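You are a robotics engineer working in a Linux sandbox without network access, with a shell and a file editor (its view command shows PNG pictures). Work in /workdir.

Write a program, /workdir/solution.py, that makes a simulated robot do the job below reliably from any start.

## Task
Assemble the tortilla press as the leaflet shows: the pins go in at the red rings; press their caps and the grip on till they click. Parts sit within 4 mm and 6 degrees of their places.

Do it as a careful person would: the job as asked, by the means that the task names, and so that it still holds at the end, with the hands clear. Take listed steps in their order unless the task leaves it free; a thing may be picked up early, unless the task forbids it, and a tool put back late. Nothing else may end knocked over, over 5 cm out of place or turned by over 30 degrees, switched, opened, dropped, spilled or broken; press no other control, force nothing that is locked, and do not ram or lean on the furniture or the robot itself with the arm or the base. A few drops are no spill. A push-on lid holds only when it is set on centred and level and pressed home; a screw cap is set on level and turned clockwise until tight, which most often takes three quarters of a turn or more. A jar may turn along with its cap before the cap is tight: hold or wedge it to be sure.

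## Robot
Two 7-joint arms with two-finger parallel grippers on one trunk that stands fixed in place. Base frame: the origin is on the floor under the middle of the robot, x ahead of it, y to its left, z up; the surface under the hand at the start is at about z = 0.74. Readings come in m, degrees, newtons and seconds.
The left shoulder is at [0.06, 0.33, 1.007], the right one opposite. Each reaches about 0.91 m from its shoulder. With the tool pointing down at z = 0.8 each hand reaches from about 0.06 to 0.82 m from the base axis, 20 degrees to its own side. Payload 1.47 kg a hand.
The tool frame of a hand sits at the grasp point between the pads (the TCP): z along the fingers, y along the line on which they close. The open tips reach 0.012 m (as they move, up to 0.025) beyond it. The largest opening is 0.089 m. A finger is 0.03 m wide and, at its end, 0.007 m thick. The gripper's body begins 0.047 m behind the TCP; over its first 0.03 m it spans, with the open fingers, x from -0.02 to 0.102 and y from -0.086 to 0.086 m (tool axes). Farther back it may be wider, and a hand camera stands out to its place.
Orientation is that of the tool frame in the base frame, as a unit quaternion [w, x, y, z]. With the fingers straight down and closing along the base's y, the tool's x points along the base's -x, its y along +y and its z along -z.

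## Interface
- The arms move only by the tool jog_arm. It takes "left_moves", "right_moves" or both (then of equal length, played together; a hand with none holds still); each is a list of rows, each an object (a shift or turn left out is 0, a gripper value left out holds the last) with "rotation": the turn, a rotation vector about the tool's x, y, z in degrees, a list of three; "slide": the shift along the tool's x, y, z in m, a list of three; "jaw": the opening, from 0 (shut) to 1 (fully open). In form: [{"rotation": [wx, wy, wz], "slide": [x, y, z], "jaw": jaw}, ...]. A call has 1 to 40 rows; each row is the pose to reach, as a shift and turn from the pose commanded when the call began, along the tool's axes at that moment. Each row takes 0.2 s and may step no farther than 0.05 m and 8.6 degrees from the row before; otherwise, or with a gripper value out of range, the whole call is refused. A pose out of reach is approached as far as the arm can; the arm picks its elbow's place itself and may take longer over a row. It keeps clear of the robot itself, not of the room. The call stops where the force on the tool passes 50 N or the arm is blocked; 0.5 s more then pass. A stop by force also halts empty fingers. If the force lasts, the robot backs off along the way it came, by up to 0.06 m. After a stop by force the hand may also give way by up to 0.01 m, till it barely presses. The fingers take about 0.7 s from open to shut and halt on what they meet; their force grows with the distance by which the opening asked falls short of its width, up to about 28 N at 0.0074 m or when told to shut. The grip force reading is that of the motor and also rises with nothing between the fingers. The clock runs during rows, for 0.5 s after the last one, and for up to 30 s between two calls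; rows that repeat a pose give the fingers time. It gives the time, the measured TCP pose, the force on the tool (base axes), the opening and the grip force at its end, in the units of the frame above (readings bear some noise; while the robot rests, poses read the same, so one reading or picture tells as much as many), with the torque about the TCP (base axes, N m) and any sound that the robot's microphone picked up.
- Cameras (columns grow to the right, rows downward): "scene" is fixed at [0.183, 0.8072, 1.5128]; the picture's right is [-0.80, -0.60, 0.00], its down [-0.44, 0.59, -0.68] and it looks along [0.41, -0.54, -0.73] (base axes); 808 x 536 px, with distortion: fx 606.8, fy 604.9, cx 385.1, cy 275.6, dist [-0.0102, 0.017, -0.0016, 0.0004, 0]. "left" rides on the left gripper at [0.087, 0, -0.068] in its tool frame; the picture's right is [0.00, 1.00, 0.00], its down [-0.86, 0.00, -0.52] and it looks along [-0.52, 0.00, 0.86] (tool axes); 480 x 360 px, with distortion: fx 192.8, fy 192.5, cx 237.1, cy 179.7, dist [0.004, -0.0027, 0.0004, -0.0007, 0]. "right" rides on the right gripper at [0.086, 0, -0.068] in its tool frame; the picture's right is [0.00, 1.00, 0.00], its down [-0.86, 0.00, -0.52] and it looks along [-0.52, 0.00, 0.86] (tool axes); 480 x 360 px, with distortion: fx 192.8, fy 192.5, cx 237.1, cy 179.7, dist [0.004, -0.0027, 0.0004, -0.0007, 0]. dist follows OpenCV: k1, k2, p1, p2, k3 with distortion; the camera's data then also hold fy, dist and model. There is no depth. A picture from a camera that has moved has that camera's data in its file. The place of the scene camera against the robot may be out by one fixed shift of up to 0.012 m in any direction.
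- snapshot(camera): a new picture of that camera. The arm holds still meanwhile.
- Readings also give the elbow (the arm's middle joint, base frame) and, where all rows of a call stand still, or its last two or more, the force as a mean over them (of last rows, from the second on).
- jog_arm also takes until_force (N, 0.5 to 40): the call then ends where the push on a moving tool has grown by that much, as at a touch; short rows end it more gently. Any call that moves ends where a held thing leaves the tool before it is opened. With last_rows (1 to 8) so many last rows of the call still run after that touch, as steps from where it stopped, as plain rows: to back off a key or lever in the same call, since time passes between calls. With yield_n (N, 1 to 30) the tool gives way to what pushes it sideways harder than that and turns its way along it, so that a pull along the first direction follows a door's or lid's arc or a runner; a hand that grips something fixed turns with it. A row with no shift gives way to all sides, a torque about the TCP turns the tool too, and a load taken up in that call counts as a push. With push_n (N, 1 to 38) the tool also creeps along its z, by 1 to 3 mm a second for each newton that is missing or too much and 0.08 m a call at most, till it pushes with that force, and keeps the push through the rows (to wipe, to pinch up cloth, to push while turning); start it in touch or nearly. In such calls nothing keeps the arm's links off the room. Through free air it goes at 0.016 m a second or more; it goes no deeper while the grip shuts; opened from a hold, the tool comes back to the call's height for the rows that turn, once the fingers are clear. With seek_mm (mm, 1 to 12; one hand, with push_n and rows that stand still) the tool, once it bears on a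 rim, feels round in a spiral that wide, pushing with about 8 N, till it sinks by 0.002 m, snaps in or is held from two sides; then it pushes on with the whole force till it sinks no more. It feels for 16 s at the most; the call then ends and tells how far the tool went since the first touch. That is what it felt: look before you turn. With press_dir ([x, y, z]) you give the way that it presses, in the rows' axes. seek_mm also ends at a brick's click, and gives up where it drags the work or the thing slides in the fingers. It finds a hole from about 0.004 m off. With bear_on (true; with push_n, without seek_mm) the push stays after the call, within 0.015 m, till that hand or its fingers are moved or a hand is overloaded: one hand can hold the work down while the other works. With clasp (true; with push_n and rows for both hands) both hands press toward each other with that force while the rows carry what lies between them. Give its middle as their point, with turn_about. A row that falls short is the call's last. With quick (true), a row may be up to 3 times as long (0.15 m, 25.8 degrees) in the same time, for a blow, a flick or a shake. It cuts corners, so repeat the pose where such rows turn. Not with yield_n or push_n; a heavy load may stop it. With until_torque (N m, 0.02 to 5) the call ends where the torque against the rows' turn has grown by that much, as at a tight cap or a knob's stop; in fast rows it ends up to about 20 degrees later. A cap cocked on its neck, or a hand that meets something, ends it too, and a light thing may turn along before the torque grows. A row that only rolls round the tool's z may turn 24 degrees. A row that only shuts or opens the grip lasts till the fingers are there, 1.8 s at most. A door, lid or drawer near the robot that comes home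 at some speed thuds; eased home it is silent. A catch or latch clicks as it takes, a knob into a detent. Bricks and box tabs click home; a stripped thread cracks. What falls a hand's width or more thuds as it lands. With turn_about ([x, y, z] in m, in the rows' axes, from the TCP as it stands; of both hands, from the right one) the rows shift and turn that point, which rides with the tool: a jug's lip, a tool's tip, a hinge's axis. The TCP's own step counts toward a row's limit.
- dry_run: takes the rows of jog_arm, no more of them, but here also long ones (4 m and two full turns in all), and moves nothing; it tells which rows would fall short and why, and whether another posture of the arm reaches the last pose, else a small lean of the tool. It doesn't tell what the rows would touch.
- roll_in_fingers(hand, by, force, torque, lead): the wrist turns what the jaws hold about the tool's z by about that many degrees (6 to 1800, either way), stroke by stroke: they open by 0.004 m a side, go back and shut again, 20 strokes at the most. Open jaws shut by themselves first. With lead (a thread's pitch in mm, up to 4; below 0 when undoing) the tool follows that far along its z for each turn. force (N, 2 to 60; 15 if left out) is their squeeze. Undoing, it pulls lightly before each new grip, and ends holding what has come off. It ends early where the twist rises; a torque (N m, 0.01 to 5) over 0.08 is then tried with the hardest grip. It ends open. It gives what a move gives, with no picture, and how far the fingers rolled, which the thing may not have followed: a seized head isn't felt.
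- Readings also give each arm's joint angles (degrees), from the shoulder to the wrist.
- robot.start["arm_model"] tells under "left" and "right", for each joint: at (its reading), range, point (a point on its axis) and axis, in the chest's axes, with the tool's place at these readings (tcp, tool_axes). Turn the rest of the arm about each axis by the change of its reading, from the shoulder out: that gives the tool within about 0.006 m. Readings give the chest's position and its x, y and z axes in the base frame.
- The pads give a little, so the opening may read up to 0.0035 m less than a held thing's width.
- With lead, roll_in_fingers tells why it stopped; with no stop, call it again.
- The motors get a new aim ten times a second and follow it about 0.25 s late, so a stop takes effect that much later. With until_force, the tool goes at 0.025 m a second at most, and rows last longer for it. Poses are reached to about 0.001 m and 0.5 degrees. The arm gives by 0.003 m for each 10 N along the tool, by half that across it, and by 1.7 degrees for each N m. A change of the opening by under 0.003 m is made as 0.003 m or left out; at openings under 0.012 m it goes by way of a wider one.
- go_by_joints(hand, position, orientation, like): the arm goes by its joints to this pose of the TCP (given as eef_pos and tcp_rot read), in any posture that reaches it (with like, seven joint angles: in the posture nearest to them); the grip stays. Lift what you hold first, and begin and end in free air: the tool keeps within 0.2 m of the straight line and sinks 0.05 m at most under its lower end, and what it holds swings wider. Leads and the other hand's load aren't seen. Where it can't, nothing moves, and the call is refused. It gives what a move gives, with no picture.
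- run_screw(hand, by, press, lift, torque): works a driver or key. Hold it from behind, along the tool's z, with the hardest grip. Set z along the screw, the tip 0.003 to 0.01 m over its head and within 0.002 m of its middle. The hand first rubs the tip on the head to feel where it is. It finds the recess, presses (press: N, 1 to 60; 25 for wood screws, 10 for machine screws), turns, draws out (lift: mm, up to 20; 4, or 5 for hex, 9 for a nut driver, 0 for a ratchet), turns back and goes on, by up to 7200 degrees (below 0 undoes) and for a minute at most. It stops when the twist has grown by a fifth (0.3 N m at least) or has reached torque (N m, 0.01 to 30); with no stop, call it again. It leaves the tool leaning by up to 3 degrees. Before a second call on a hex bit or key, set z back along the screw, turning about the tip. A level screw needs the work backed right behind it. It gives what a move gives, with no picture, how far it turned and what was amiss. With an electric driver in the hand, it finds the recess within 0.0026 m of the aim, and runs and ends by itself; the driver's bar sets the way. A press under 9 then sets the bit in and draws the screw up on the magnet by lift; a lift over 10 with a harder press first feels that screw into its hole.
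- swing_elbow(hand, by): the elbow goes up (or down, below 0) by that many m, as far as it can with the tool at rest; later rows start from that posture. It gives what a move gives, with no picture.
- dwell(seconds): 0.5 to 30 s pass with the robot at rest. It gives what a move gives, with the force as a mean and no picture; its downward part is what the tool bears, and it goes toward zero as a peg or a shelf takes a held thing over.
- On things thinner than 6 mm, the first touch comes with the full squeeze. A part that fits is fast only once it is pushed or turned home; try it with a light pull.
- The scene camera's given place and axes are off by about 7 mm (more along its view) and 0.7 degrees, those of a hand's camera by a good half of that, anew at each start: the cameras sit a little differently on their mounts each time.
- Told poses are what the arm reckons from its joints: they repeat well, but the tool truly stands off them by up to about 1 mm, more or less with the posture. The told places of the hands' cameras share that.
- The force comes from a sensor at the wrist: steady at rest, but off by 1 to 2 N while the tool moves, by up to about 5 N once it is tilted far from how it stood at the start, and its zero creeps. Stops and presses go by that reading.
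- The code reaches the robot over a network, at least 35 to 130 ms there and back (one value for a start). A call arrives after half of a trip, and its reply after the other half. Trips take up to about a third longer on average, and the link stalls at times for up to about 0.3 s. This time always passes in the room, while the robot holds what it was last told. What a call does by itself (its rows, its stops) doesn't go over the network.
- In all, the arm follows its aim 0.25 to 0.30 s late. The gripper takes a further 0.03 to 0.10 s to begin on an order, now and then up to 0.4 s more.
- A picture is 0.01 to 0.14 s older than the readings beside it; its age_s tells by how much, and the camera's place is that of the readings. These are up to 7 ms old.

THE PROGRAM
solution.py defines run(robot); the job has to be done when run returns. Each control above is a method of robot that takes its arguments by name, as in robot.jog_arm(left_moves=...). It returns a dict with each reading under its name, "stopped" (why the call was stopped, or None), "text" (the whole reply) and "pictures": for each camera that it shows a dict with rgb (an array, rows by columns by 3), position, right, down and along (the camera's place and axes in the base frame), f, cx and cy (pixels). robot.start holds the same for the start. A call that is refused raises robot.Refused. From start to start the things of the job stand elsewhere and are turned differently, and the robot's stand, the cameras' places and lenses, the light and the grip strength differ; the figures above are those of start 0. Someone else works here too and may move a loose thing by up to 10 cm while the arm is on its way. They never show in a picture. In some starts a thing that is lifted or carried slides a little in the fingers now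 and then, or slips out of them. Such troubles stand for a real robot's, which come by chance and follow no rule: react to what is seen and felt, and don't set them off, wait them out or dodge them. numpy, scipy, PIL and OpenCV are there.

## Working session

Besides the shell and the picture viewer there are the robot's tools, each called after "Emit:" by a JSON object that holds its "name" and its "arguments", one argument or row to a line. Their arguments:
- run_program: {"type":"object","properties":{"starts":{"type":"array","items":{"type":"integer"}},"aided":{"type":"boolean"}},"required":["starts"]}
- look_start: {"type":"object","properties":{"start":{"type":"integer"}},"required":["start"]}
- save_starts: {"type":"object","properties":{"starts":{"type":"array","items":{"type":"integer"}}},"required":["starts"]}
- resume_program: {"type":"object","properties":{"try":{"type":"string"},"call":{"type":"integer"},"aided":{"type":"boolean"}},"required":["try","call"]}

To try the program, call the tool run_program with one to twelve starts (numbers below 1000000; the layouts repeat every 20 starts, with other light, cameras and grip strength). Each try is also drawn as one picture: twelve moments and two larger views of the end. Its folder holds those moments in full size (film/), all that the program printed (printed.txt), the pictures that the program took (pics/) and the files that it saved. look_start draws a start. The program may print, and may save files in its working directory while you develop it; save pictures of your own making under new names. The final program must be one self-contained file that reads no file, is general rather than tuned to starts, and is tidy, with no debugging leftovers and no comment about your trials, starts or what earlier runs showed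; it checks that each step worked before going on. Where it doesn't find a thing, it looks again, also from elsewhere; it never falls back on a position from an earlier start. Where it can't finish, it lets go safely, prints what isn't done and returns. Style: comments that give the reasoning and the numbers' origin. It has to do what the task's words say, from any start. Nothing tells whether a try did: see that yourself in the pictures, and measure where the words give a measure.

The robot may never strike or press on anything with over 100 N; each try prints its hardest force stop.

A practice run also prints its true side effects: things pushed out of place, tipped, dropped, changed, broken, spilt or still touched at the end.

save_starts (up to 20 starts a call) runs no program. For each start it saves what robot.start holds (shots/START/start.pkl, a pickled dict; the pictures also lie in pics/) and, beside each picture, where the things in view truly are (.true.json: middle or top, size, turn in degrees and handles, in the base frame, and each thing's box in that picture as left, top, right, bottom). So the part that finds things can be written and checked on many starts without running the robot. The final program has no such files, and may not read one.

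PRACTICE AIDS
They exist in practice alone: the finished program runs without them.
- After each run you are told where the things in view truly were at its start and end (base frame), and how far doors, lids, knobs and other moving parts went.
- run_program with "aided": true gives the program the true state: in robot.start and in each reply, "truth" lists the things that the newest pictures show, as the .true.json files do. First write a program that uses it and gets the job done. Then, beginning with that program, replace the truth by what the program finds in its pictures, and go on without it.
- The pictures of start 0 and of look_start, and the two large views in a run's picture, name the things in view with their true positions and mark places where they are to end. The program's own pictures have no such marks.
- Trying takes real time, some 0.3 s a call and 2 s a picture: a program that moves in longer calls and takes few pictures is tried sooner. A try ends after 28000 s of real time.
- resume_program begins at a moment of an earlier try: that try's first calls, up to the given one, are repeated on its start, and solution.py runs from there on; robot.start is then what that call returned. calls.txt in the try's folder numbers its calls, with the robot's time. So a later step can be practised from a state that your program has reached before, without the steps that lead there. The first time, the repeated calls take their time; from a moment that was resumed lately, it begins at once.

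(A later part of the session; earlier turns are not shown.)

```bash
cd /workdir; cat src/g_handler.py
```

```text
# ---------------------------------------------------------------------------------------- handling

# The force reading is off by up to 2 N in motion, and the base starts to slide at 4 to 7 N.
TOUCH, BUMP = 4.0, 10.0


class Handler:
    """Looks, moves and handles parts, and keeps the world up to date with all of it."""

    def __init__(self, robot):
        self.robot, self.arms, self.world = robot, Arms(robot), World()
        self.planner = Planner(self.world, self.arms)
        self.cameras = {hand: Camera() for hand in SIDE}
        self.latest = {hand: self.view_of(hand, robot.start) for hand in SIDE}
        self.busy = set()  # hands that must stay where they are while the other one moves
        self.sweeps = 0

    def held(self, hand):
        return next((part for part in self.world.parts if part.hand == hand), None)

    def body(self, hand):
        return hand_shape(self.arms.opening[hand]), self.arms.tool[hand]

    def view_of(self, hand, reply):
        return View(reply["pictures"][hand], self.cameras[hand], self.arms.opening[hand], self.body(OTHER[hand]))

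    def look(self, hand):
        view = self.latest[hand] = self.view_of(hand, self.robot.snapshot(camera=hand))
        self.arms.tool[hand] = view.tool
        self.track()
        return view

    def track(self):
        """Carry the held parts along with the hands, and notice when the jaws have closed on nothing."""
        for hand in SIDE:
            part = self.held(hand)
            if part:
                self.world.put(part, self.arms.tool[hand] @ inv(part.grasp))
                if self.arms.opening[hand] < part.width - 6 * MM:
                    part.hand = None
                    if part is not self.world.base:
                        part.pose = None
                    raise Setback(f"the {part.name} slipped out of the fingers")

    def feel(self, hand, waypoints, force, opening=None, pace=0.02):
        """Move until the force has grown by so much. Returns whether the move was cut short."""
        stopped = self.arms.follow(hand, waypoints, opening, pace, until_force=force)
        self.track()
        return stopped is not None

    def creep(self, hand, waypoints, opening=None):
        """Move among the things, where nothing should be touched."""
        if self.feel(hand, waypoints, BUMP, opening):
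            self.arms.failed[hand].append(waypoints[-1])
            raise Setback(f"the {hand} hand met something on its way")

    def clearance(self, hand, tool, opening):
        """The least gap that the hand and its load would have at a pose."""
        part = self.held(hand)
        obstacles = self.world.obstacles(part) + [self.body(OTHER[hand])]
        least = gap(hand_shape(opening), tool, obstacles)
        return min(least, gap(part.shape, tool @ inv(part.grasp), obstacles)) if part else least

    def aloft(self, hand, tool):
        """A pose raised until the hand and its load are at the cruising height."""
        part, corners = self.held(hand), hand_shape(self.arms.opening[hand]).corners
        if part:
            corners = np.vstack([corners, carry(inv(part.grasp), part.shape.corners)])
        return shifted(tool, UP * max(0, CRUISE - carry(tool, corners)[:, 2].min()))

    def route(self, hand, goal, opening, onward):
        """A clear way at the cruising height to above the goal: direct, higher, or nearer the robot."""
        start, top = self.arms.tool[hand], self.aloft(hand, goal)
        least = min(0.015, *(self.clearance(hand, end, opening) - MM for end in (start, top)))
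        back = unit((shoulder(hand) - (start + top)[:3, 3] / 2) * (1, 1, 0))
        for inward, upward in ((0, 0), (0.05, 0.02), (0.1, 0.05), (0.18, 0.08)):
            detour = inward * back + upward * UP
            path = [self.aloft(hand, pose) for pose in
                    self.arms.arc(hand, shifted(start, detour), shifted(top, detour))] + [top]
            if (all(self.clearance(hand, pose, opening) > least for pose in path)
                    and self.arms.reaches(hand, path + [goal, *onward])):
                return path
        return None

    def travel(self, hand, goal, opening=None, onward=()):
        """Go up, across and down to a pose from which the `onward` ones are in reach."""
        if OTHER[hand] not in self.busy:
            try:
                self.park(OTHER[hand])
            except Setback:  # perhaps this arm is in the other's way
                self.park(hand)
                self.park(OTHER[hand])
        self.fly(hand, goal, opening, onward)

    def fly(self, hand, goal, opening=None, onward=()):
        distance, angle = apart(self.arms.tool[hand], goal)
        if distance > 0.03 or angle > 15:
            self.straight(hand, self.aloft(hand, self.arms.tool[hand]))
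            widest = max(self.arms.opening[hand], opening or 0)
            path = self.route(hand, goal, widest, onward)
            if path is None:
                self.arms.raise_elbow(hand)
                path = self.route(hand, goal, widest, onward)
            if path is None:
                self.arms.failed[hand] += list(onward) or [goal]
                raise Setback(f"the {hand} arm finds no way to where it is needed")
            stopped = self.arms.follow(hand, path, opening)
            self.track()
            if stopped:
                raise Setback(f"the {hand} arm was stopped on its way")
        self.straight(hand, goal, opening)

    def straight(self, hand, goal, opening=None):
        distance, angle = apart(self.arms.tool[hand], goal)
        if distance > 2 * MM or angle > 1 or (opening is not None and abs(opening - self.arms.opening[hand]) > 4 * MM):
            self.creep(hand, [goal], opening)

    def park(self, hand):
        """Take a hand out of the way, to its own side, with its last joint in mid-range."""
        spot = tool_at((0.4, 0.52 * SIDE[hand], 1.0), 130 * SIDE[hand])
        if apart(self.arms.tool[hand], spot)[0] > 0.02:
            self.fly(hand, spot)
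            self.arms.reset_posture(hand)

    def observe(self, points, distance, rays, coming=()):
        """Picture some points with a free hand: if possible from that far and along one of the `rays`.

        The hand also keeps clear of the poses to which the other one is `coming`.
        """
        hands = [hand for hand in SIDE if hand not in self.busy and not self.held(hand)]
        leans = [(0, 0)] + [size * frame(yaw=way)[:2, 0] for size in (20, 40) for way in range(0, 360, 45)]
        turns = np.array([tool_at((0, 0, 0), spin, lean) for spin in range(0, 360, 30) for lean in leans])
        # The points may come in mid-picture, or 20 degrees above or below it.
        aims = [carry(TOLD_MOUNT, distance * scale * unit(np.array([0, down, 1])))
                for scale in (1, 1.3, 1.7) for down in (-0.36, 0, 0.36)]
        tools = np.vstack([shifted(turns, points.mean(0) - turns[:, :3, :3] @ aim) for aim in aims])
        sights = points.mean(0) - (tools @ TOLD_MOUNT)[:, :3, 3]
        costs = 8 * (1 - (unit(sights) @ unit(np.array(rays)).T).max(1)) + 2 * (norm(sights, axis=1) / distance - 1)
        costs = np.tile(costs, (len(hands), 1))
        for table, hand in zip(costs, hands):
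            table += self.planner.effort(hand, tools) + norm(tools[:, :3, 3] - self.arms.tool[hand][:3, 3], axis=1)
            table += np.abs(posture(hand, tools)[1] - self.arms.roll[hand]) / 400
            if OTHER[hand] not in hands:
                table += 3 * np.max([crowding(hand, tools, pose) for pose in (self.arms.tool[OTHER[hand]], *coming)], 0)

        def outlook(side, k):
            hand = hands[side]
            fixed = [] if OTHER[hand] in hands else [self.body(OTHER[hand])]
            if gap(hand_shape(OPEN), tools[k], self.world.obstacles() + fixed) < 0.025:
                return np.inf, None
            shown = self.latest[hand].moved(tools[k], fixed).shows(points, self.world.things()).mean()
            return 3 * (1 - shown), (hand, tools[k])

        choice = cheapest(costs, outlook)[1]
        if choice is None:
            raise Setback("there is no place to look from")
        self.travel(*choice, OPEN)
        return self.look(choice[0])

    def inspect(self, part, ray=-UP):
        """A picture that a part fills well, of the sides that face upward."""
        points = part.shape.points[part.shape.rank < 120 / len(part.shape.rank)]
        size = norm(part.shape.high - part.shape.low)
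        return self.observe(carry(part.pose, points) + 3 * MM * UP, 0.14 + 0.35 * size, [ray])

    def sweep(self):
        """Picture the bench from three sides with each free hand, from 0.28 m above it.

        Each time the hands stand elsewhere, a little higher and turned another way.
        """
        views, (aside, rise, turn) = [], np.multiply((0.06, 0.03, -35), (0, 1, -1, 0.5)[self.sweeps % 4])
        self.sweeps += 1
        for hand, stops in (("left", ((0.62, 0.38, 90), (0.60, 0.30, 180), (0.58, 0.25, 270))),
                            ("right", ((0.62, -0.1, -90), (0.64, -0.1, -180), (0.58, -0.03, -270)))):
            for x, y, spin in stops if hand not in self.busy and not self.held(hand) else ():
                tools = [tool_at((x - back, y + aside * SIDE[hand], 0.95 + abs(rise)), spin + turn * SIDE[hand])
                         for back in (0, 0.05, 0.1, 0.15)]
                tool = next((t for t in tools if gap(hand_shape(OPEN), t, self.world.room) > 0.02), tools[-1])
                with contextlib.suppress(Setback):  # a view that cannot be had is left out
                    self.travel(hand, tool, OPEN)
                    views.append(self.look(hand))
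        return views

    def survey(self):
        """Learn the cameras' offsets and colours, the room, and where the parts lie."""
        world, views = self.world, list(self.latest.values())
        for view in views:
            learn_wood([view])
        world.map_room(views)
        views += self.sweep()
        for camera in self.cameras.values():
            calibrate_on_fingers([view for view in views if view.camera is camera])
            learn_wood([view for view in views if view.camera is camera])
        world.map_room(views)
        # Until the cameras are calibrated their views disagree, so each part is first fitted in one.
        calibrate_on_parts([part for part in world.parts[:4] if world.search(part, views, 1)], views)
        world.take_stock(views)
        calibrate_on_parts([part for part in world.parts[:6] if part.pose is not None], views)

    def locate(self, part):
        """Look for a part round its last place, from two sides, and then all over the bench."""
        views, ray = [], -UP
        if part.last_place is not None:
            around = rod([(10, 200)], 12, axis=2) + (*part.last_place, BENCH)
            for _ in range(2):
                with contextlib.suppress(Setback):
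                    views.append(self.observe(around, 0.27, [ray]))
                    if self.world.recognise(part, views):
                        return
                    ray = unit(views[-1].eye - around.mean(0)) * (1, 1, 0) - UP
        if not self.world.recognise(part, views + self.sweep()):
            part.pose = None if part is not self.world.base else part.pose
            raise Setback(f"the {part.name} is not to be found")

    def find_front(self, part):
        """Look at a part until its peg shows or, from low down, its bore.

        If neither does, the front is the end that speaks least against it. A cap is as wide as it is
        long, so its sides are looked at as well.
        """
        results = []
        for turn in (0, 180, 90, 270)[:4 if part in self.world.caps else 2]:
            guess = part.pose @ frame(yaw=turn)
            view = self.inspect(part, -UP if part is self.world.lever else -guess[:3, 0] - 0.7 * UP)
            fit, pose, signs = self.world.front_signs(part, guess, view)
            if not fit and not results:
                self.locate(part)
                raise Setback(f"the {part.name} is not where it was")
            results.append((signs + 0.2 * fit, pose))
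            if signs > 0.12:
                break
        self.world.put(part, max(results, key=lambda result: result[0])[1])
        part.front_known = True

    def pick(self, part, hand, grasp, width):
        """Hover over a part, measure it afresh, and take it."""
        planned = part.pose
        self.travel(hand, planned @ grasp @ HOVER, width + SPARE, [planned @ grasp])
        if not self.world.recognise(part, [self.look(hand)]):
            self.arms.failed[hand].append(planned @ grasp)  # perhaps it is only hard to see from here
            self.locate(part)
            raise Setback(f"the {part.name} was not where it had been")
        distance, angle = apart(planned, part.pose)
        if distance > 0.008 or angle > 12:
            raise Setback(f"the {part.name} has moved")
        part.front_known = True
        self.creep(hand, [part.pose @ grasp @ HOVER, part.pose @ grasp])
        self.arms.set_jaw(hand, 0)
        # The reading may be up to 3.5 mm under the width.
        if not -5 * MM < self.arms.opening[hand] - width < 2.5 * MM:
            self.let_go(hand, width)
            raise Setback(f"the fingers missed the {part.name}")
        # The pads centre and square the part; only what lies in their plane stays as it was.
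        slip = untwist(inv(grasp) @ inv(part.pose) @ self.arms.tool[hand]) * (1, 0, 1, 0, 1, 0)
        part.hand, part.grasp, part.width, part.origin = hand, grasp @ twist(slip), width, part.pose
        self.track()

    def let_go(self, hand, width):
        part = self.held(hand)
        if part:
            part.hand = None
        self.arms.set_jaw(hand, max(width, self.arms.opening[hand]) + RELEASE)
        self.feel(hand, [self.arms.tool[hand] @ HOVER], BUMP)

    def check_hold(self, part, view):
        """Measure how a part sits in the fingers: as it was taken, unless it has plainly slid."""
        tool = self.arms.tool[part.hand]
        told = 0.2 if view.camera is self.cameras[part.hand] else 1.5  # the two arms disagree a little
        droop = 7 if part in self.world.pins else 0.7  # only a pin is held far from its centre of mass
        firm, loose = (spread(part.pose, tool @ frame(z=0.015), (slide, told, slide), (told / 3, turn, told / 3))
                       for slide, turn in ((1.5, droop), (8, 12)))
        fit, pose = self.world.refit(part, part.pose, [view], firm, loose)
        if fit > FAIR:
            part.pose, part.grasp = pose, inv(pose) @ tool

    def lay_down(self, part, pose):
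        hand = part.hand
        self.travel(hand, shifted(pose, 0.03 * UP) @ part.grasp, onward=[pose @ part.grasp])
        self.check_hold(part, self.look(hand))
        self.feel(hand, [shifted(pose, rise * UP) @ part.grasp for rise in (0.03, 0)], TOUCH)
        self.let_go(hand, part.width)
        self.world.put(part, pose)

    def put_aside(self, part):
        """Lay a held part on bare bench, or else back where it came from."""
        plan = self.planner.transfer(part, part.pose, Goal(self.planner.free_poses(part), 0.03 * UP))[1]
        self.lay_down(part, plan[3] if plan else part.origin)

    def fetch(self, part, goal):
        """Get a part into a hand, held so that it can go on to the goal. Returns its pose there."""
        for _ in range(3):
            if part.hand:
                plan = self.planner.transfer(part, part.pose, goal)[1] if part.front_known else None
                if plan:
                    return plan[3]
                self.put_aside(part)
            if part.pose is None:
                self.locate(part)
            if not part.front_known:
                self.find_front(part)
            (hand, grasp, width, end), final = self.planner.first_leg(part, goal)
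            self.pick(part, hand, grasp, width)
            if final:
                return end
            self.lay_down(part, end)
        raise Setback(f"the {part.name} cannot be taken the right way")
```

```bash
cd /workdir; cat src/h_job.py; cat dev/rec.py
```

```text
# --------------------------------------------------------------------------------------------- job

ATTEMPTS = 8  # for each step
SLIDE = 6.0  # enough for a pin's cone to centre itself, and too little to slide the base and lid
HARDEST_PUSH = 36.0  # push fits take up to 30 N
# Where a part is blocked although it looks lined up, it is tried this far to each side.
NUDGES = np.array([(0, 0), (1.5, 0), (-1.5, 0), (0, 1.5), (0, -1.5)]) * MM


def leaflet_steps(world):
    """The seats of the parts, in the order in which the leaflet has them filled."""
    base, lever = world.base, world.lever
    lever_home = frame(0, (LEVER_BORE[0] - LEVER_HOLE[0]) * MM, (LEVER_BORE[1] - LEVER_HOLE[1]) * MM)
    grip_home = frame(0, (LEVER_HALF + GRIP_HALF) * MM, LEVER_HOLE[1] * MM, yaw=-90)

    def hinge(name, pin, cap, bore):
        # The pin's head ends against the post with the red ring; the cap goes on its far end.
        home = frame((POST_OUTER + HEAD_HALF) * MM, bore[0] * MM, bore[1] * MM, yaw=180)
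        cap_home = home @ frame((PIN_END - CAP_DEPTH + CAP_HALF) * MM, yaw=180)
        faces = (cap, cap_home @ frame(cap.shape.low[0]), 9), (pin, home @ frame(-HEAD_HALF * MM), 10.5)
        ring, post = (Part("landmark", kind) for kind in landmark_kinds(bore))
        # The tip meets the first post 99 mm short of home, the part between the posts at 75 mm
        # and the second post at 38 mm; it halts just past each. The cap meets the tip at 13 mm.
        return [Seat(f"{name} pin", pin, base, home, (122, 88, 64, 28, 0), 34, ring, faces[1:]),
                Seat(f"{name} pin's cap", cap, base, cap_home, (24, 0), 6, post, faces)]

    faces = ((world.grip, lever_home @ grip_home @ frame(-GRIP_HALF * MM), 8.5),
             (lever, lever_home @ frame(0, -LEVER_HALF * MM, LEVER_HOLE[1] * MM, yaw=90), 13))
    # The lid and the lever first halt just over the tall posts. The grip meets its peg at 29 mm.
    return [Seat("lid", world.lid, base, frame(z=LID_SEAT * MM), (92, 48, -1)),
            *hinge("lid's", world.pins[0], world.caps[0], LID_BORE),
            Seat("lever", lever, base, lever_home, (46, 6, -1)),
            *hinge("lever's", world.pins[1], world.caps[1], LEVER_BORE),
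            Seat("grip", world.grip, lever, grip_home, (42, 0), 8, lever, faces)]


class Assembly(Handler):
    """Works through the leaflet's steps, and checks each one."""

    def __init__(self, robot):
        super().__init__(robot)
        self.seats = leaflet_steps(self.world)
        self.base_lost = False

    def seat_of(self, part):
        return next(seat for seat in self.seats if seat.part is part)

    def measure_base(self, view):
        """Measure the base as this arm sees it: a little tilt takes up the error of the arm's told pose."""
        world, base = self.world, self.world.base
        level = frame(*base.pose[:2, 3], BENCH, heading(base.pose[:, 0]))
        firm = spread(level, view.tool, (1.2,) * 3, (0.3,) * 3)
        fit, pose = world.refit(base, level, [view], firm, on_level(level))
        if fit > FAIR:
            world.put(base, pose)
        elif not world.search(base, [view]):
            self.base_lost = True
            raise Setback("the base is not where it was")

    def measure_seated(self, seat, view, unsure=False):
        """Measure a part that was left in its seat. Returns whether it is to be seen there."""
        guess = seat.target(max(0, seat.misfit()[0]) * seat.axial)
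        if seat.axial:
            firm, loose = (spread(guess, guess, (along, 1, 1), (20, 0.7, 0.7)) for along in (2.5, 14))
        else:
            firm = spread(guess, guess, (2, 2, 0.5), (0.3, 0.2, 1))
            loose = spread(guess, guess, (6, 6, 6), (4, 4, 4))
        fit, pose = self.world.refit(seat.part, guess, [view], firm, loose if unsure else firm)
        if fit > FAIR:
            self.world.put(seat.part, pose)
        return fit > FAIR

    def station_base(self, seat):
        """Slide the base by one of its posts, if the arms could not do the remaining steps where it is."""
        base = self.world.base
        plan = self.planner.better_station([s for s in self.seats[self.seats.index(seat):] if s.snaps])
        if plan:
            hand, grasp, width, end = plan
            self.pick(base, hand, grasp, width)
            self.feel(hand, [end @ base.grasp], 20)
            self.let_go(hand, width)
            self.measure_base(self.inspect(base))

    def watch(self, seat):
        """Put the free hand where it sees the press, and the lid or lever from the side; returns its view."""
        part, base = seat.part, self.world.base
        points = [carry(thing.pose, thing.shape.corners) for thing in (base, seat.anchor if seat.axial else part)]
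        rays = [base.pose[:3, :3] @ (x, y, -1.3) for x in (-1, 1) for y in (-0.7, 0, 0.7)] + [-UP] * seat.axial
        return self.observe(np.vstack(points) + 3 * MM * UP, 0.28, rays, [seat.target() @ part.grasp])

    def sight(self, seat, view):
        """Measure the press in the watching hand's view, and the held part too if it is a big one."""
        self.measure_base(view)
        if seat.anchor is not self.world.base:
            self.measure_seated(self.seat_of(seat.anchor), view)
        if not seat.axial:
            self.check_hold(seat.part, view)
        _, off, angle = seat.misfit()
        if off > 0.015 or angle > 20:
            raise Setback(f"the {seat.name} is far off its line")

    def line_up(self, seat):
        """Look along a held part at its seat. Returns by how much this arm sees the seat elsewhere.

        With both in one picture, the errors of the arms' told poses drop out.
        """
        part, landmark, expected = seat.part, seat.landmark, seat.anchor.pose
        view = self.look(part.hand)
        self.check_hold(part, view)
        errors = spread(expected, seat.target(), (0.7, 2.5, 1.5), (0.2,) * 3)
        others = self.world.things(seat.anchor)
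        pose = fit_pose(landmark, expected, errors, [view], others)
        point = carry(seat.target(seat.stops[0]), part.shape.high * (1, 0, 0))
        seen = agreement(landmark, pose, [view], others) > FAIR
        return seen * (carry(pose @ inv(expected), point) - point)

    def advance(self, seat, offset, stop, force):
        """Bring a held part onto its line, `offset` aside, and along it to a stop. Returns how far it got."""
        part = seat.part
        poses = [shifted(seat.target(short), offset) @ part.grasp for short in (seat.misfit()[0], stop)]
        self.feel(part.hand, poses, force, pace=0.003)
        return seat.misfit()[0]

    def draw_back(self, seat, short):
        """Draw a held part straight back, until it is that far short of home."""
        hand = seat.part.hand
        self.feel(hand, [shifted(self.arms.tool[hand], (seat.misfit()[0] - short) * seat.way)], 20)

    def nudges(self, seat):
        return iter(NUDGES @ (seat.target()[:3, 1:3] if seat.axial else seat.target()[:3, :2]).T)

    def guide(self, seat):
        """Move a held part home from stop to stop; where it is blocked, back off and try a little aside."""
        hand, nudges = seat.part.hand, self.nudges(seat)
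        nudge, offset = next(nudges), np.zeros(3)
        for _ in range(15):
            short = seat.misfit()[0]
            if seat.axial and short > seat.stops[0] - 5 * MM:
                offset = self.line_up(seat)
            stop = next((stop for stop in seat.stops if stop < short - 6 * MM), seat.stops[-1])
            short = self.advance(seat, offset + nudge, stop, SLIDE if seat.axial else TOUCH)
            # A pin that is through both posts binds only because the hand holds it so stiffly.
            if short < seat.nearly and stop == seat.stops[-1]:
                return
            # The look also tells whether the part has only pushed the base ahead of it.
            self.sight(seat, self.look(OTHER[hand]))
            short = seat.misfit()[0]
            if short > max(stop + 3 * MM, seat.nearly):
                nudge = next(nudges, None)
                if nudge is None:
                    break
                outside = seat.axial and short > seat.stops[1] + 5 * MM
                self.draw_back(seat, seat.stops[0] if outside else short + 5 * MM)
        raise Setback(f"the {seat.name} does not go in")

    def prop(self, seat, hand, tool, way):
        """Bring a hand's shut fingertips along `way` up to a face. Returns the force reading in free air."""
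        self.travel(hand, shifted(tool, -seat.lead_in * way), 0, [shifted(tool, 0.005 * way)])
        zero = self.arms.force[hand]
        self.feel(hand, [tool], TOUCH if seat.snaps else SLIDE, pace=0.004)
        self.busy.add(hand)
        return zero

    def squeeze(self, seat, hand, homes, zeros):
        """Press a push fit between the hands, `hand` in front. Returns False if it is blocked at its mouth.

        `homes` are the hands' poses once it is home, and `zeros` their force readings in free air.
        Each arm yields like a spring of about 1.1 N/mm, so both lean in, the one that pushes less
        first: that way the press stays where it is.
        """
        arms, ways = self.arms, {hand: seat.way, OTHER[hand]: -seat.way}
        aims = {side: arms.tool[side][:3, 3] for side in SIDE}
        arms.clicked = blocked = False
        try:
            for _ in range(30):
                push = {side: (zeros[side] - arms.force[side]) @ ways[side] for side in SIDE}
                short = sum((homes[side] - arms.tool[side])[:3, 3] @ ways[side] for side in SIDE)
                # The part meets its peg 11 to 13 mm past the first stop; 6 mm farther it is surely on.
                blocked = min(push.values()) > 8 and short > seat.stops[0] - 18 * MM
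                # Hands that close in too far have missed, or the part slides in the fingers.
                if arms.clicked or blocked or max(push.values()) > HARDEST_PUSH or short < -8 * MM:
                    break
                shifts = {side: 3 * MM * (push[side] < push[OTHER[side]] + 3.5) * ways[side] for side in SIDE}
                aims = {side: aims[side] + shifts[side] for side in SIDE}
                arms.shift_both(shifts)
                self.track()
        finally:
            arms.shift_both({side: arms.tool[side][:3, 3] - aims[side] - MM * ways[side] for side in SIDE})
        seat.clicked = arms.clicked
        self.track()
        return not blocked

    def press(self, seat):
        """Push a held cap or the grip on, against the other hand, until it clicks."""
        part, hand, other = seat.part, seat.part.hand, OTHER[seat.part.hand]
        offset, props = self.line_up(seat), self.planner.props(seat, seat.faces[1])
        costs = self.planner.prop_costs(other, props, seat.target() @ part.grasp)
        if not np.isfinite(costs.min()):
            self.arms.failed[hand].append(seat.target() @ part.grasp)
            raise Setback(f"the {other} hand cannot back the {seat.name}")
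        tool = props[0][costs.argmin()]
        zeros = {other: self.prop(seat, other, tool, -seat.way), hand: self.arms.force[hand]}
        for nudge in self.nudges(seat):
            self.advance(seat, offset + nudge, 0, TOUCH)
            if self.squeeze(seat, hand, {hand: seat.target() @ part.grasp, other: tool}, zeros):
                return
            self.draw_back(seat, seat.stops[0])
            offset = self.line_up(seat)
        part.front_known = False  # it may be the wrong way round
        raise Setback(f"the {seat.name} does not go on")

    def finish(self, seat):
        """Push a part that is nearly home the rest of the way with shut fingertips, a push fit from both ends."""
        props = [self.planner.props(seat, face) for face in seat.faces]
        costs = self.planner.tip_costs(*props)
        if not np.isfinite(costs.min()):
            self.world.mounted.remove(seat.part)
            raise Setback("the fingertips cannot get at it")
        side, *choices = np.unravel_index(costs.argmin(), costs.shape)
        hand = list(SIDE)[side]
        ways = {hand: seat.way, OTHER[hand]: -seat.way}
        homes = {side: poses[k] for side, (poses, _), k in zip(ways, props, choices)}
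        zeros = {side: self.prop(seat, side, homes[side], ways[side]) for side in reversed(homes)}
        if seat.snaps:
            self.squeeze(seat, hand, homes, zeros)
        self.world.put(seat.part, seat.target((homes[hand] - self.arms.tool[hand])[:3, 3] @ seat.way))
        for side in homes:
            self.stand_off(side, ways[side])

    def stand_off(self, hand, way):
        self.feel(hand, [shifted(self.arms.tool[hand], -0.02 * way)], BUMP)
        self.busy.discard(hand)

    def mount(self, seat):
        part = seat.part
        end = self.fetch(part, self.planner.goal_for(seat))
        hand = part.hand
        short, off, _ = seat.misfit()
        if off > 0.005 or short > seat.stops[0]:
            hover = shifted(end, -seat.stops[0] * seat.way)
            self.travel(hand, hover @ part.grasp, onward=[end @ part.grasp])
        self.busy = {hand}
        self.sight(seat, self.watch(seat))
        if seat.snaps:
            self.press(seat)
        else:
            self.guide(seat)
        self.world.mounted.append(part)
        self.let_go(hand, part.width)
        if seat.snaps:
            self.stand_off(OTHER[hand], -seat.way)
        self.busy = set()

    def examine(self, seat):
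        """Look from up to three sides whether a part is home or nearly; if not, it counts as loose again."""
        part, seen = seat.part, False
        for ray in ((0, 0, -1), (0.6, 0.6, -1), (-0.6, -0.6, -1)):
            view = self.inspect(part, self.world.base.pose[:3, :3] @ ray)
            self.measure_base(view)
            for earlier in self.seats[:self.seats.index(seat)]:
                if not earlier.axial:
                    self.measure_seated(earlier, view)
            seen |= self.measure_seated(seat, view, unsure=not seat.clicked)
            short, off, angle = seat.misfit()
            if seat.clicked or (seen and short < seat.nearly and off < 0.003 and angle < 4):
                return
        self.world.mounted.remove(part)
        part.pose = part.pose if seen else None
        raise Setback("it is not in its place")

    def recover(self, seat):
        """After a setback, draw both hands back from the press; a held part stays held."""
        self.busy = set()
        for hand in SIDE:
            tool = self.arms.tool[hand]
            if hand == seat.part.hand:
                short, off, _ = seat.misfit()
                if off < 0.015 and short < seat.stops[0]:
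                    self.draw_back(seat, seat.stops[0])
            elif self.held(hand):
                self.let_go(hand, self.held(hand).width)
            elif self.clearance(hand, tool, self.arms.opening[hand]) < 0.008:
                self.feel(hand, [tool @ HOVER], 20)

    def attempt(self, seat, number):
        world = self.world
        if number:
            self.recover(seat)
        # A part that has not been found is an unknown obstacle; and what fails again may have a hidden cause.
        if number % 3 == 2 or (not number and any(part.pose is None for part in world.parts)):
            world.take_stock(self.sweep())
        if number == ATTEMPTS - 3:
            self.arms.failed = {hand: [] for hand in SIDE}
        if self.base_lost or world.base.pose is None:
            self.locate(world.base)
            self.base_lost = False
        if seat.part not in world.mounted:
            if not seat.part.hand:
                self.station_base(seat)
            self.mount(seat)
        self.examine(seat)
        if not seat.done:
            self.finish(seat)
            self.examine(seat)
        if not seat.done:
            raise Setback("it is not quite home")

    def complete(self, seat):
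        """Do one step, in several attempts if need be. Returns whether it is done."""
        self.arms.failed = {hand: [] for hand in SIDE}
        for number in range(ATTEMPTS):
            try:
                self.attempt(seat, number)
                return True
            except (Setback, self.robot.Refused) as setback:
                print(f"{seat.name}: {setback}")
        with contextlib.suppress(Setback, self.robot.Refused):
            self.recover(seat)
        return False

    def leave(self):
        """Put down what is still held, and take both hands clear."""
        self.busy = set()
        for hand in SIDE:
            part = self.held(hand)
            if part:
                with contextlib.suppress(Setback, self.robot.Refused):
                    self.put_aside(part)
            if self.held(hand):
                with contextlib.suppress(Setback, self.robot.Refused):
                    self.feel(hand, [shifted(self.arms.tool[hand], -0.3 * UP)], TOUCH)
                    self.let_go(hand, part.width)
        for hand in (*SIDE, *SIDE):  # one arm may at first be in the other's way
            with contextlib.suppress(Setback, self.robot.Refused):
                self.park(hand)


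def run(robot):
    job = Assembly(robot)
    left = list(job.seats)
    try:
        job.survey()
        while left and job.complete(left[0]):
            left.pop(0)
    except (Setback, robot.Refused) as setback:
        print(setback)
    job.leave()
    print("Not done: " + ", ".join(seat.name for seat in left) if left else "The press is assembled.")

# ---- development recorder (not part of the final program)
import pickle as _pk, time as _tm, traceback as _tb, zlib as _zl, builtins as _bi
_F=None
def _log(*a): _F.write(' '.join(map(str,a))+'\n'); _F.flush()
def print(*a): _bi.print(f'#{len(_R.log)}',*a); _log('PRINT',*a)
def _d(T):
    sp,l=spin_and_lean(T); return f'{(T[:3,3]*1000).round(1).tolist()} {sp:.0f}/{norm(l):.0f}'
class _Rec:
    def __init__(s,robot): s.r=robot; s.start=robot.start; s.Refused=robot.Refused; s.log=[]; s.fits=[]; s.n=0
    def __getattr__(s,name):
        def call(**k):
            try: r=getattr(s.r,name)(**k)
            except s.Refused as e: s.log.append((name,k,'REFUSED '+str(e))); print('   REFUSED',name,e); raise
            s.log.append((name,k,r)); n=len(s.log)
            if name=='dry_run':
                if 'every row is in reach' not in r['text']: _log('  #',n,'dry',r['text'][-300:].replace('\n',' '))
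            elif name=='snapshot': _log('  #',n,'snap',k['camera'])
            else:
                extra=[l for l in r['text'].split('\n') if l and not l.startswith(('time_s','left_','right_','chest','left joints','right joints'))]
                hs=[h for h in SIDE if h+'_moves' in k or k.get('hand')==h]; o=''
                for h in hs:
                    w,x,y,z=r[h+'_tcp_rot']; T=pose_of(r[h+'_eef_pos'],Rotation.from_quat([x,y,z,w]))
                    o+=f" {h[0].upper()} {_d(T)} w{r[h+'_width']*1000:.1f} F{r.get(h+'_mean force',r[h+'_force'])}"+(f" el{np.round(r[h+'_elbow'],2).tolist()}" if 'until_force' not in k and len(hs)==1 else '')
                _log('  #',n,f"t{r.get('time_s'):.0f}",name.replace('jog_arm','jog'),k.get('until_force',''),o,' | '.join(extra)[:230])
            return r
        return call
def _hook(cls,name,after=None,before=None):
    f=getattr(cls,name)
    def g(self,*a,**k):
        if before: before(self,*a,**k)
        r=f(self,*a,**k)
        if after: after(self,r,*a,**k)
        return r
    setattr(cls,name,g)
def _view(self,r,*a,**k): r.n=len(_R.log)
_hook(Handler,'view_of',_view)
def _fit(self,r,part,guesses,views,*a,**k):
    if r[1] is None: return
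    _R.fits.append((len(_R.log),[v.n for v in views],[v.camera.offset for v in views],part.name,r[0],r[1],guesses[0]))
    if len(views)<5:
        d=untwist(inv(guesses[0])@r[1]); _log(f'      fit {part.name} {r[0]:.2f}',(d[:3]*1000).round(1).tolist(),np.degrees(d[3:]).round(1).tolist())
_hook(World,'best_fit',_fit)
def _save(self,seat):
    w=self.world
    st=dict(call=len(_R.log),step=self.seats.index(seat),parts=[(p.pose,p.front_known) for p in w.parts+[w.rest]],mounted=[w.parts.index(p) for p in w.mounted],
            cams={h:(c.offset,c.wood) for h,c in self.cameras.items()},room=[(sh.solids,T) for sh,T in w.room],inland=(w.inland*1000).clip(0,255).astype(np.uint8),bare=(w.bare*1000).clip(0,255).astype(np.uint8))
    _pk.dump(st,open(f"state{st['step']}.pkl",'wb'))
def _state(self,tag):
    _log(tag,' '.join(f"{p.name}{(p.pose[:3,3]*1000).round().astype(int).tolist()}/{heading(p.pose[:,0]):.0f}" if p.pose is not None else p.name+'?' for p in self.world.parts))
_hook(Handler,'survey',lambda self,r:_state(self,'SURVEY'))
_hook(Assembly,'complete',lambda self,r,seat:_log('DONE' if r else 'FAILED',seat.name,np.round(np.multiply(seat.misfit(),(1000,1000,1)),1) if seat.part.pose is not None else None),lambda self,seat:(_log('STEP',seat.name),_save(self,seat)))
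_hook(Planner,'first_leg',lambda self,r,part,goal:_log(' PLAN',part.name,r[0][0],_d(part.pose@r[0][1]),'->',_d(r[0][3]@r[0][1]),'final' if r[1] else 'stage'))
_hook(Assembly,'sight',lambda self,r,seat,v:_log('    sight',np.round(np.multiply(seat.misfit(),(1000,1000,1)),1).tolist()))
_hook(Assembly,'line_up',lambda self,r,seat:_log('    line_up',np.round(r*1000,1).tolist()))
_hook(Assembly,'advance',lambda self,r,*a:_log('    short',round(r*1000,1)))
for _n in ('guide','press','finish','examine'): _hook(Assembly,_n,None,lambda self,seat,*a,_n=_n:_log(' '+_n.upper(),np.round(np.multiply(seat.misfit(),(1000,1000,1)),1).tolist()))
for _n in ('locate','find_front','pick','lay_down'): _hook(Handler,_n,None,lambda self,part,*a,_n=_n:_log(' '+_n.upper(),part.name))
_hook(World,'front_signs',lambda self,r,*a:_log('      signs',round(r[0],2),round(r[2],2)))
_hook(World,'take_stock',None,lambda self,v:_log(' STOCK'))
_run=run
def run(robot):
    global _R,_F
    _F=open('log.txt','w'); _R=_Rec(robot); t=_tm.time()
    try: (_experiment if '_experiment' in globals() else _run)(_R)
    except Exception: print(_tb.format_exc())
    finally:
        print('calls',len(_R.log),'real',round(_tm.time()-t),'cpu',round(_tm.process_time()))
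        open('rec.pkl','wb').write(_zl.compress(_pk.dumps((dict(robot.start),_R.log)),1))
        _pk.dump(_R.fits,open('fits.pkl','wb'))
```

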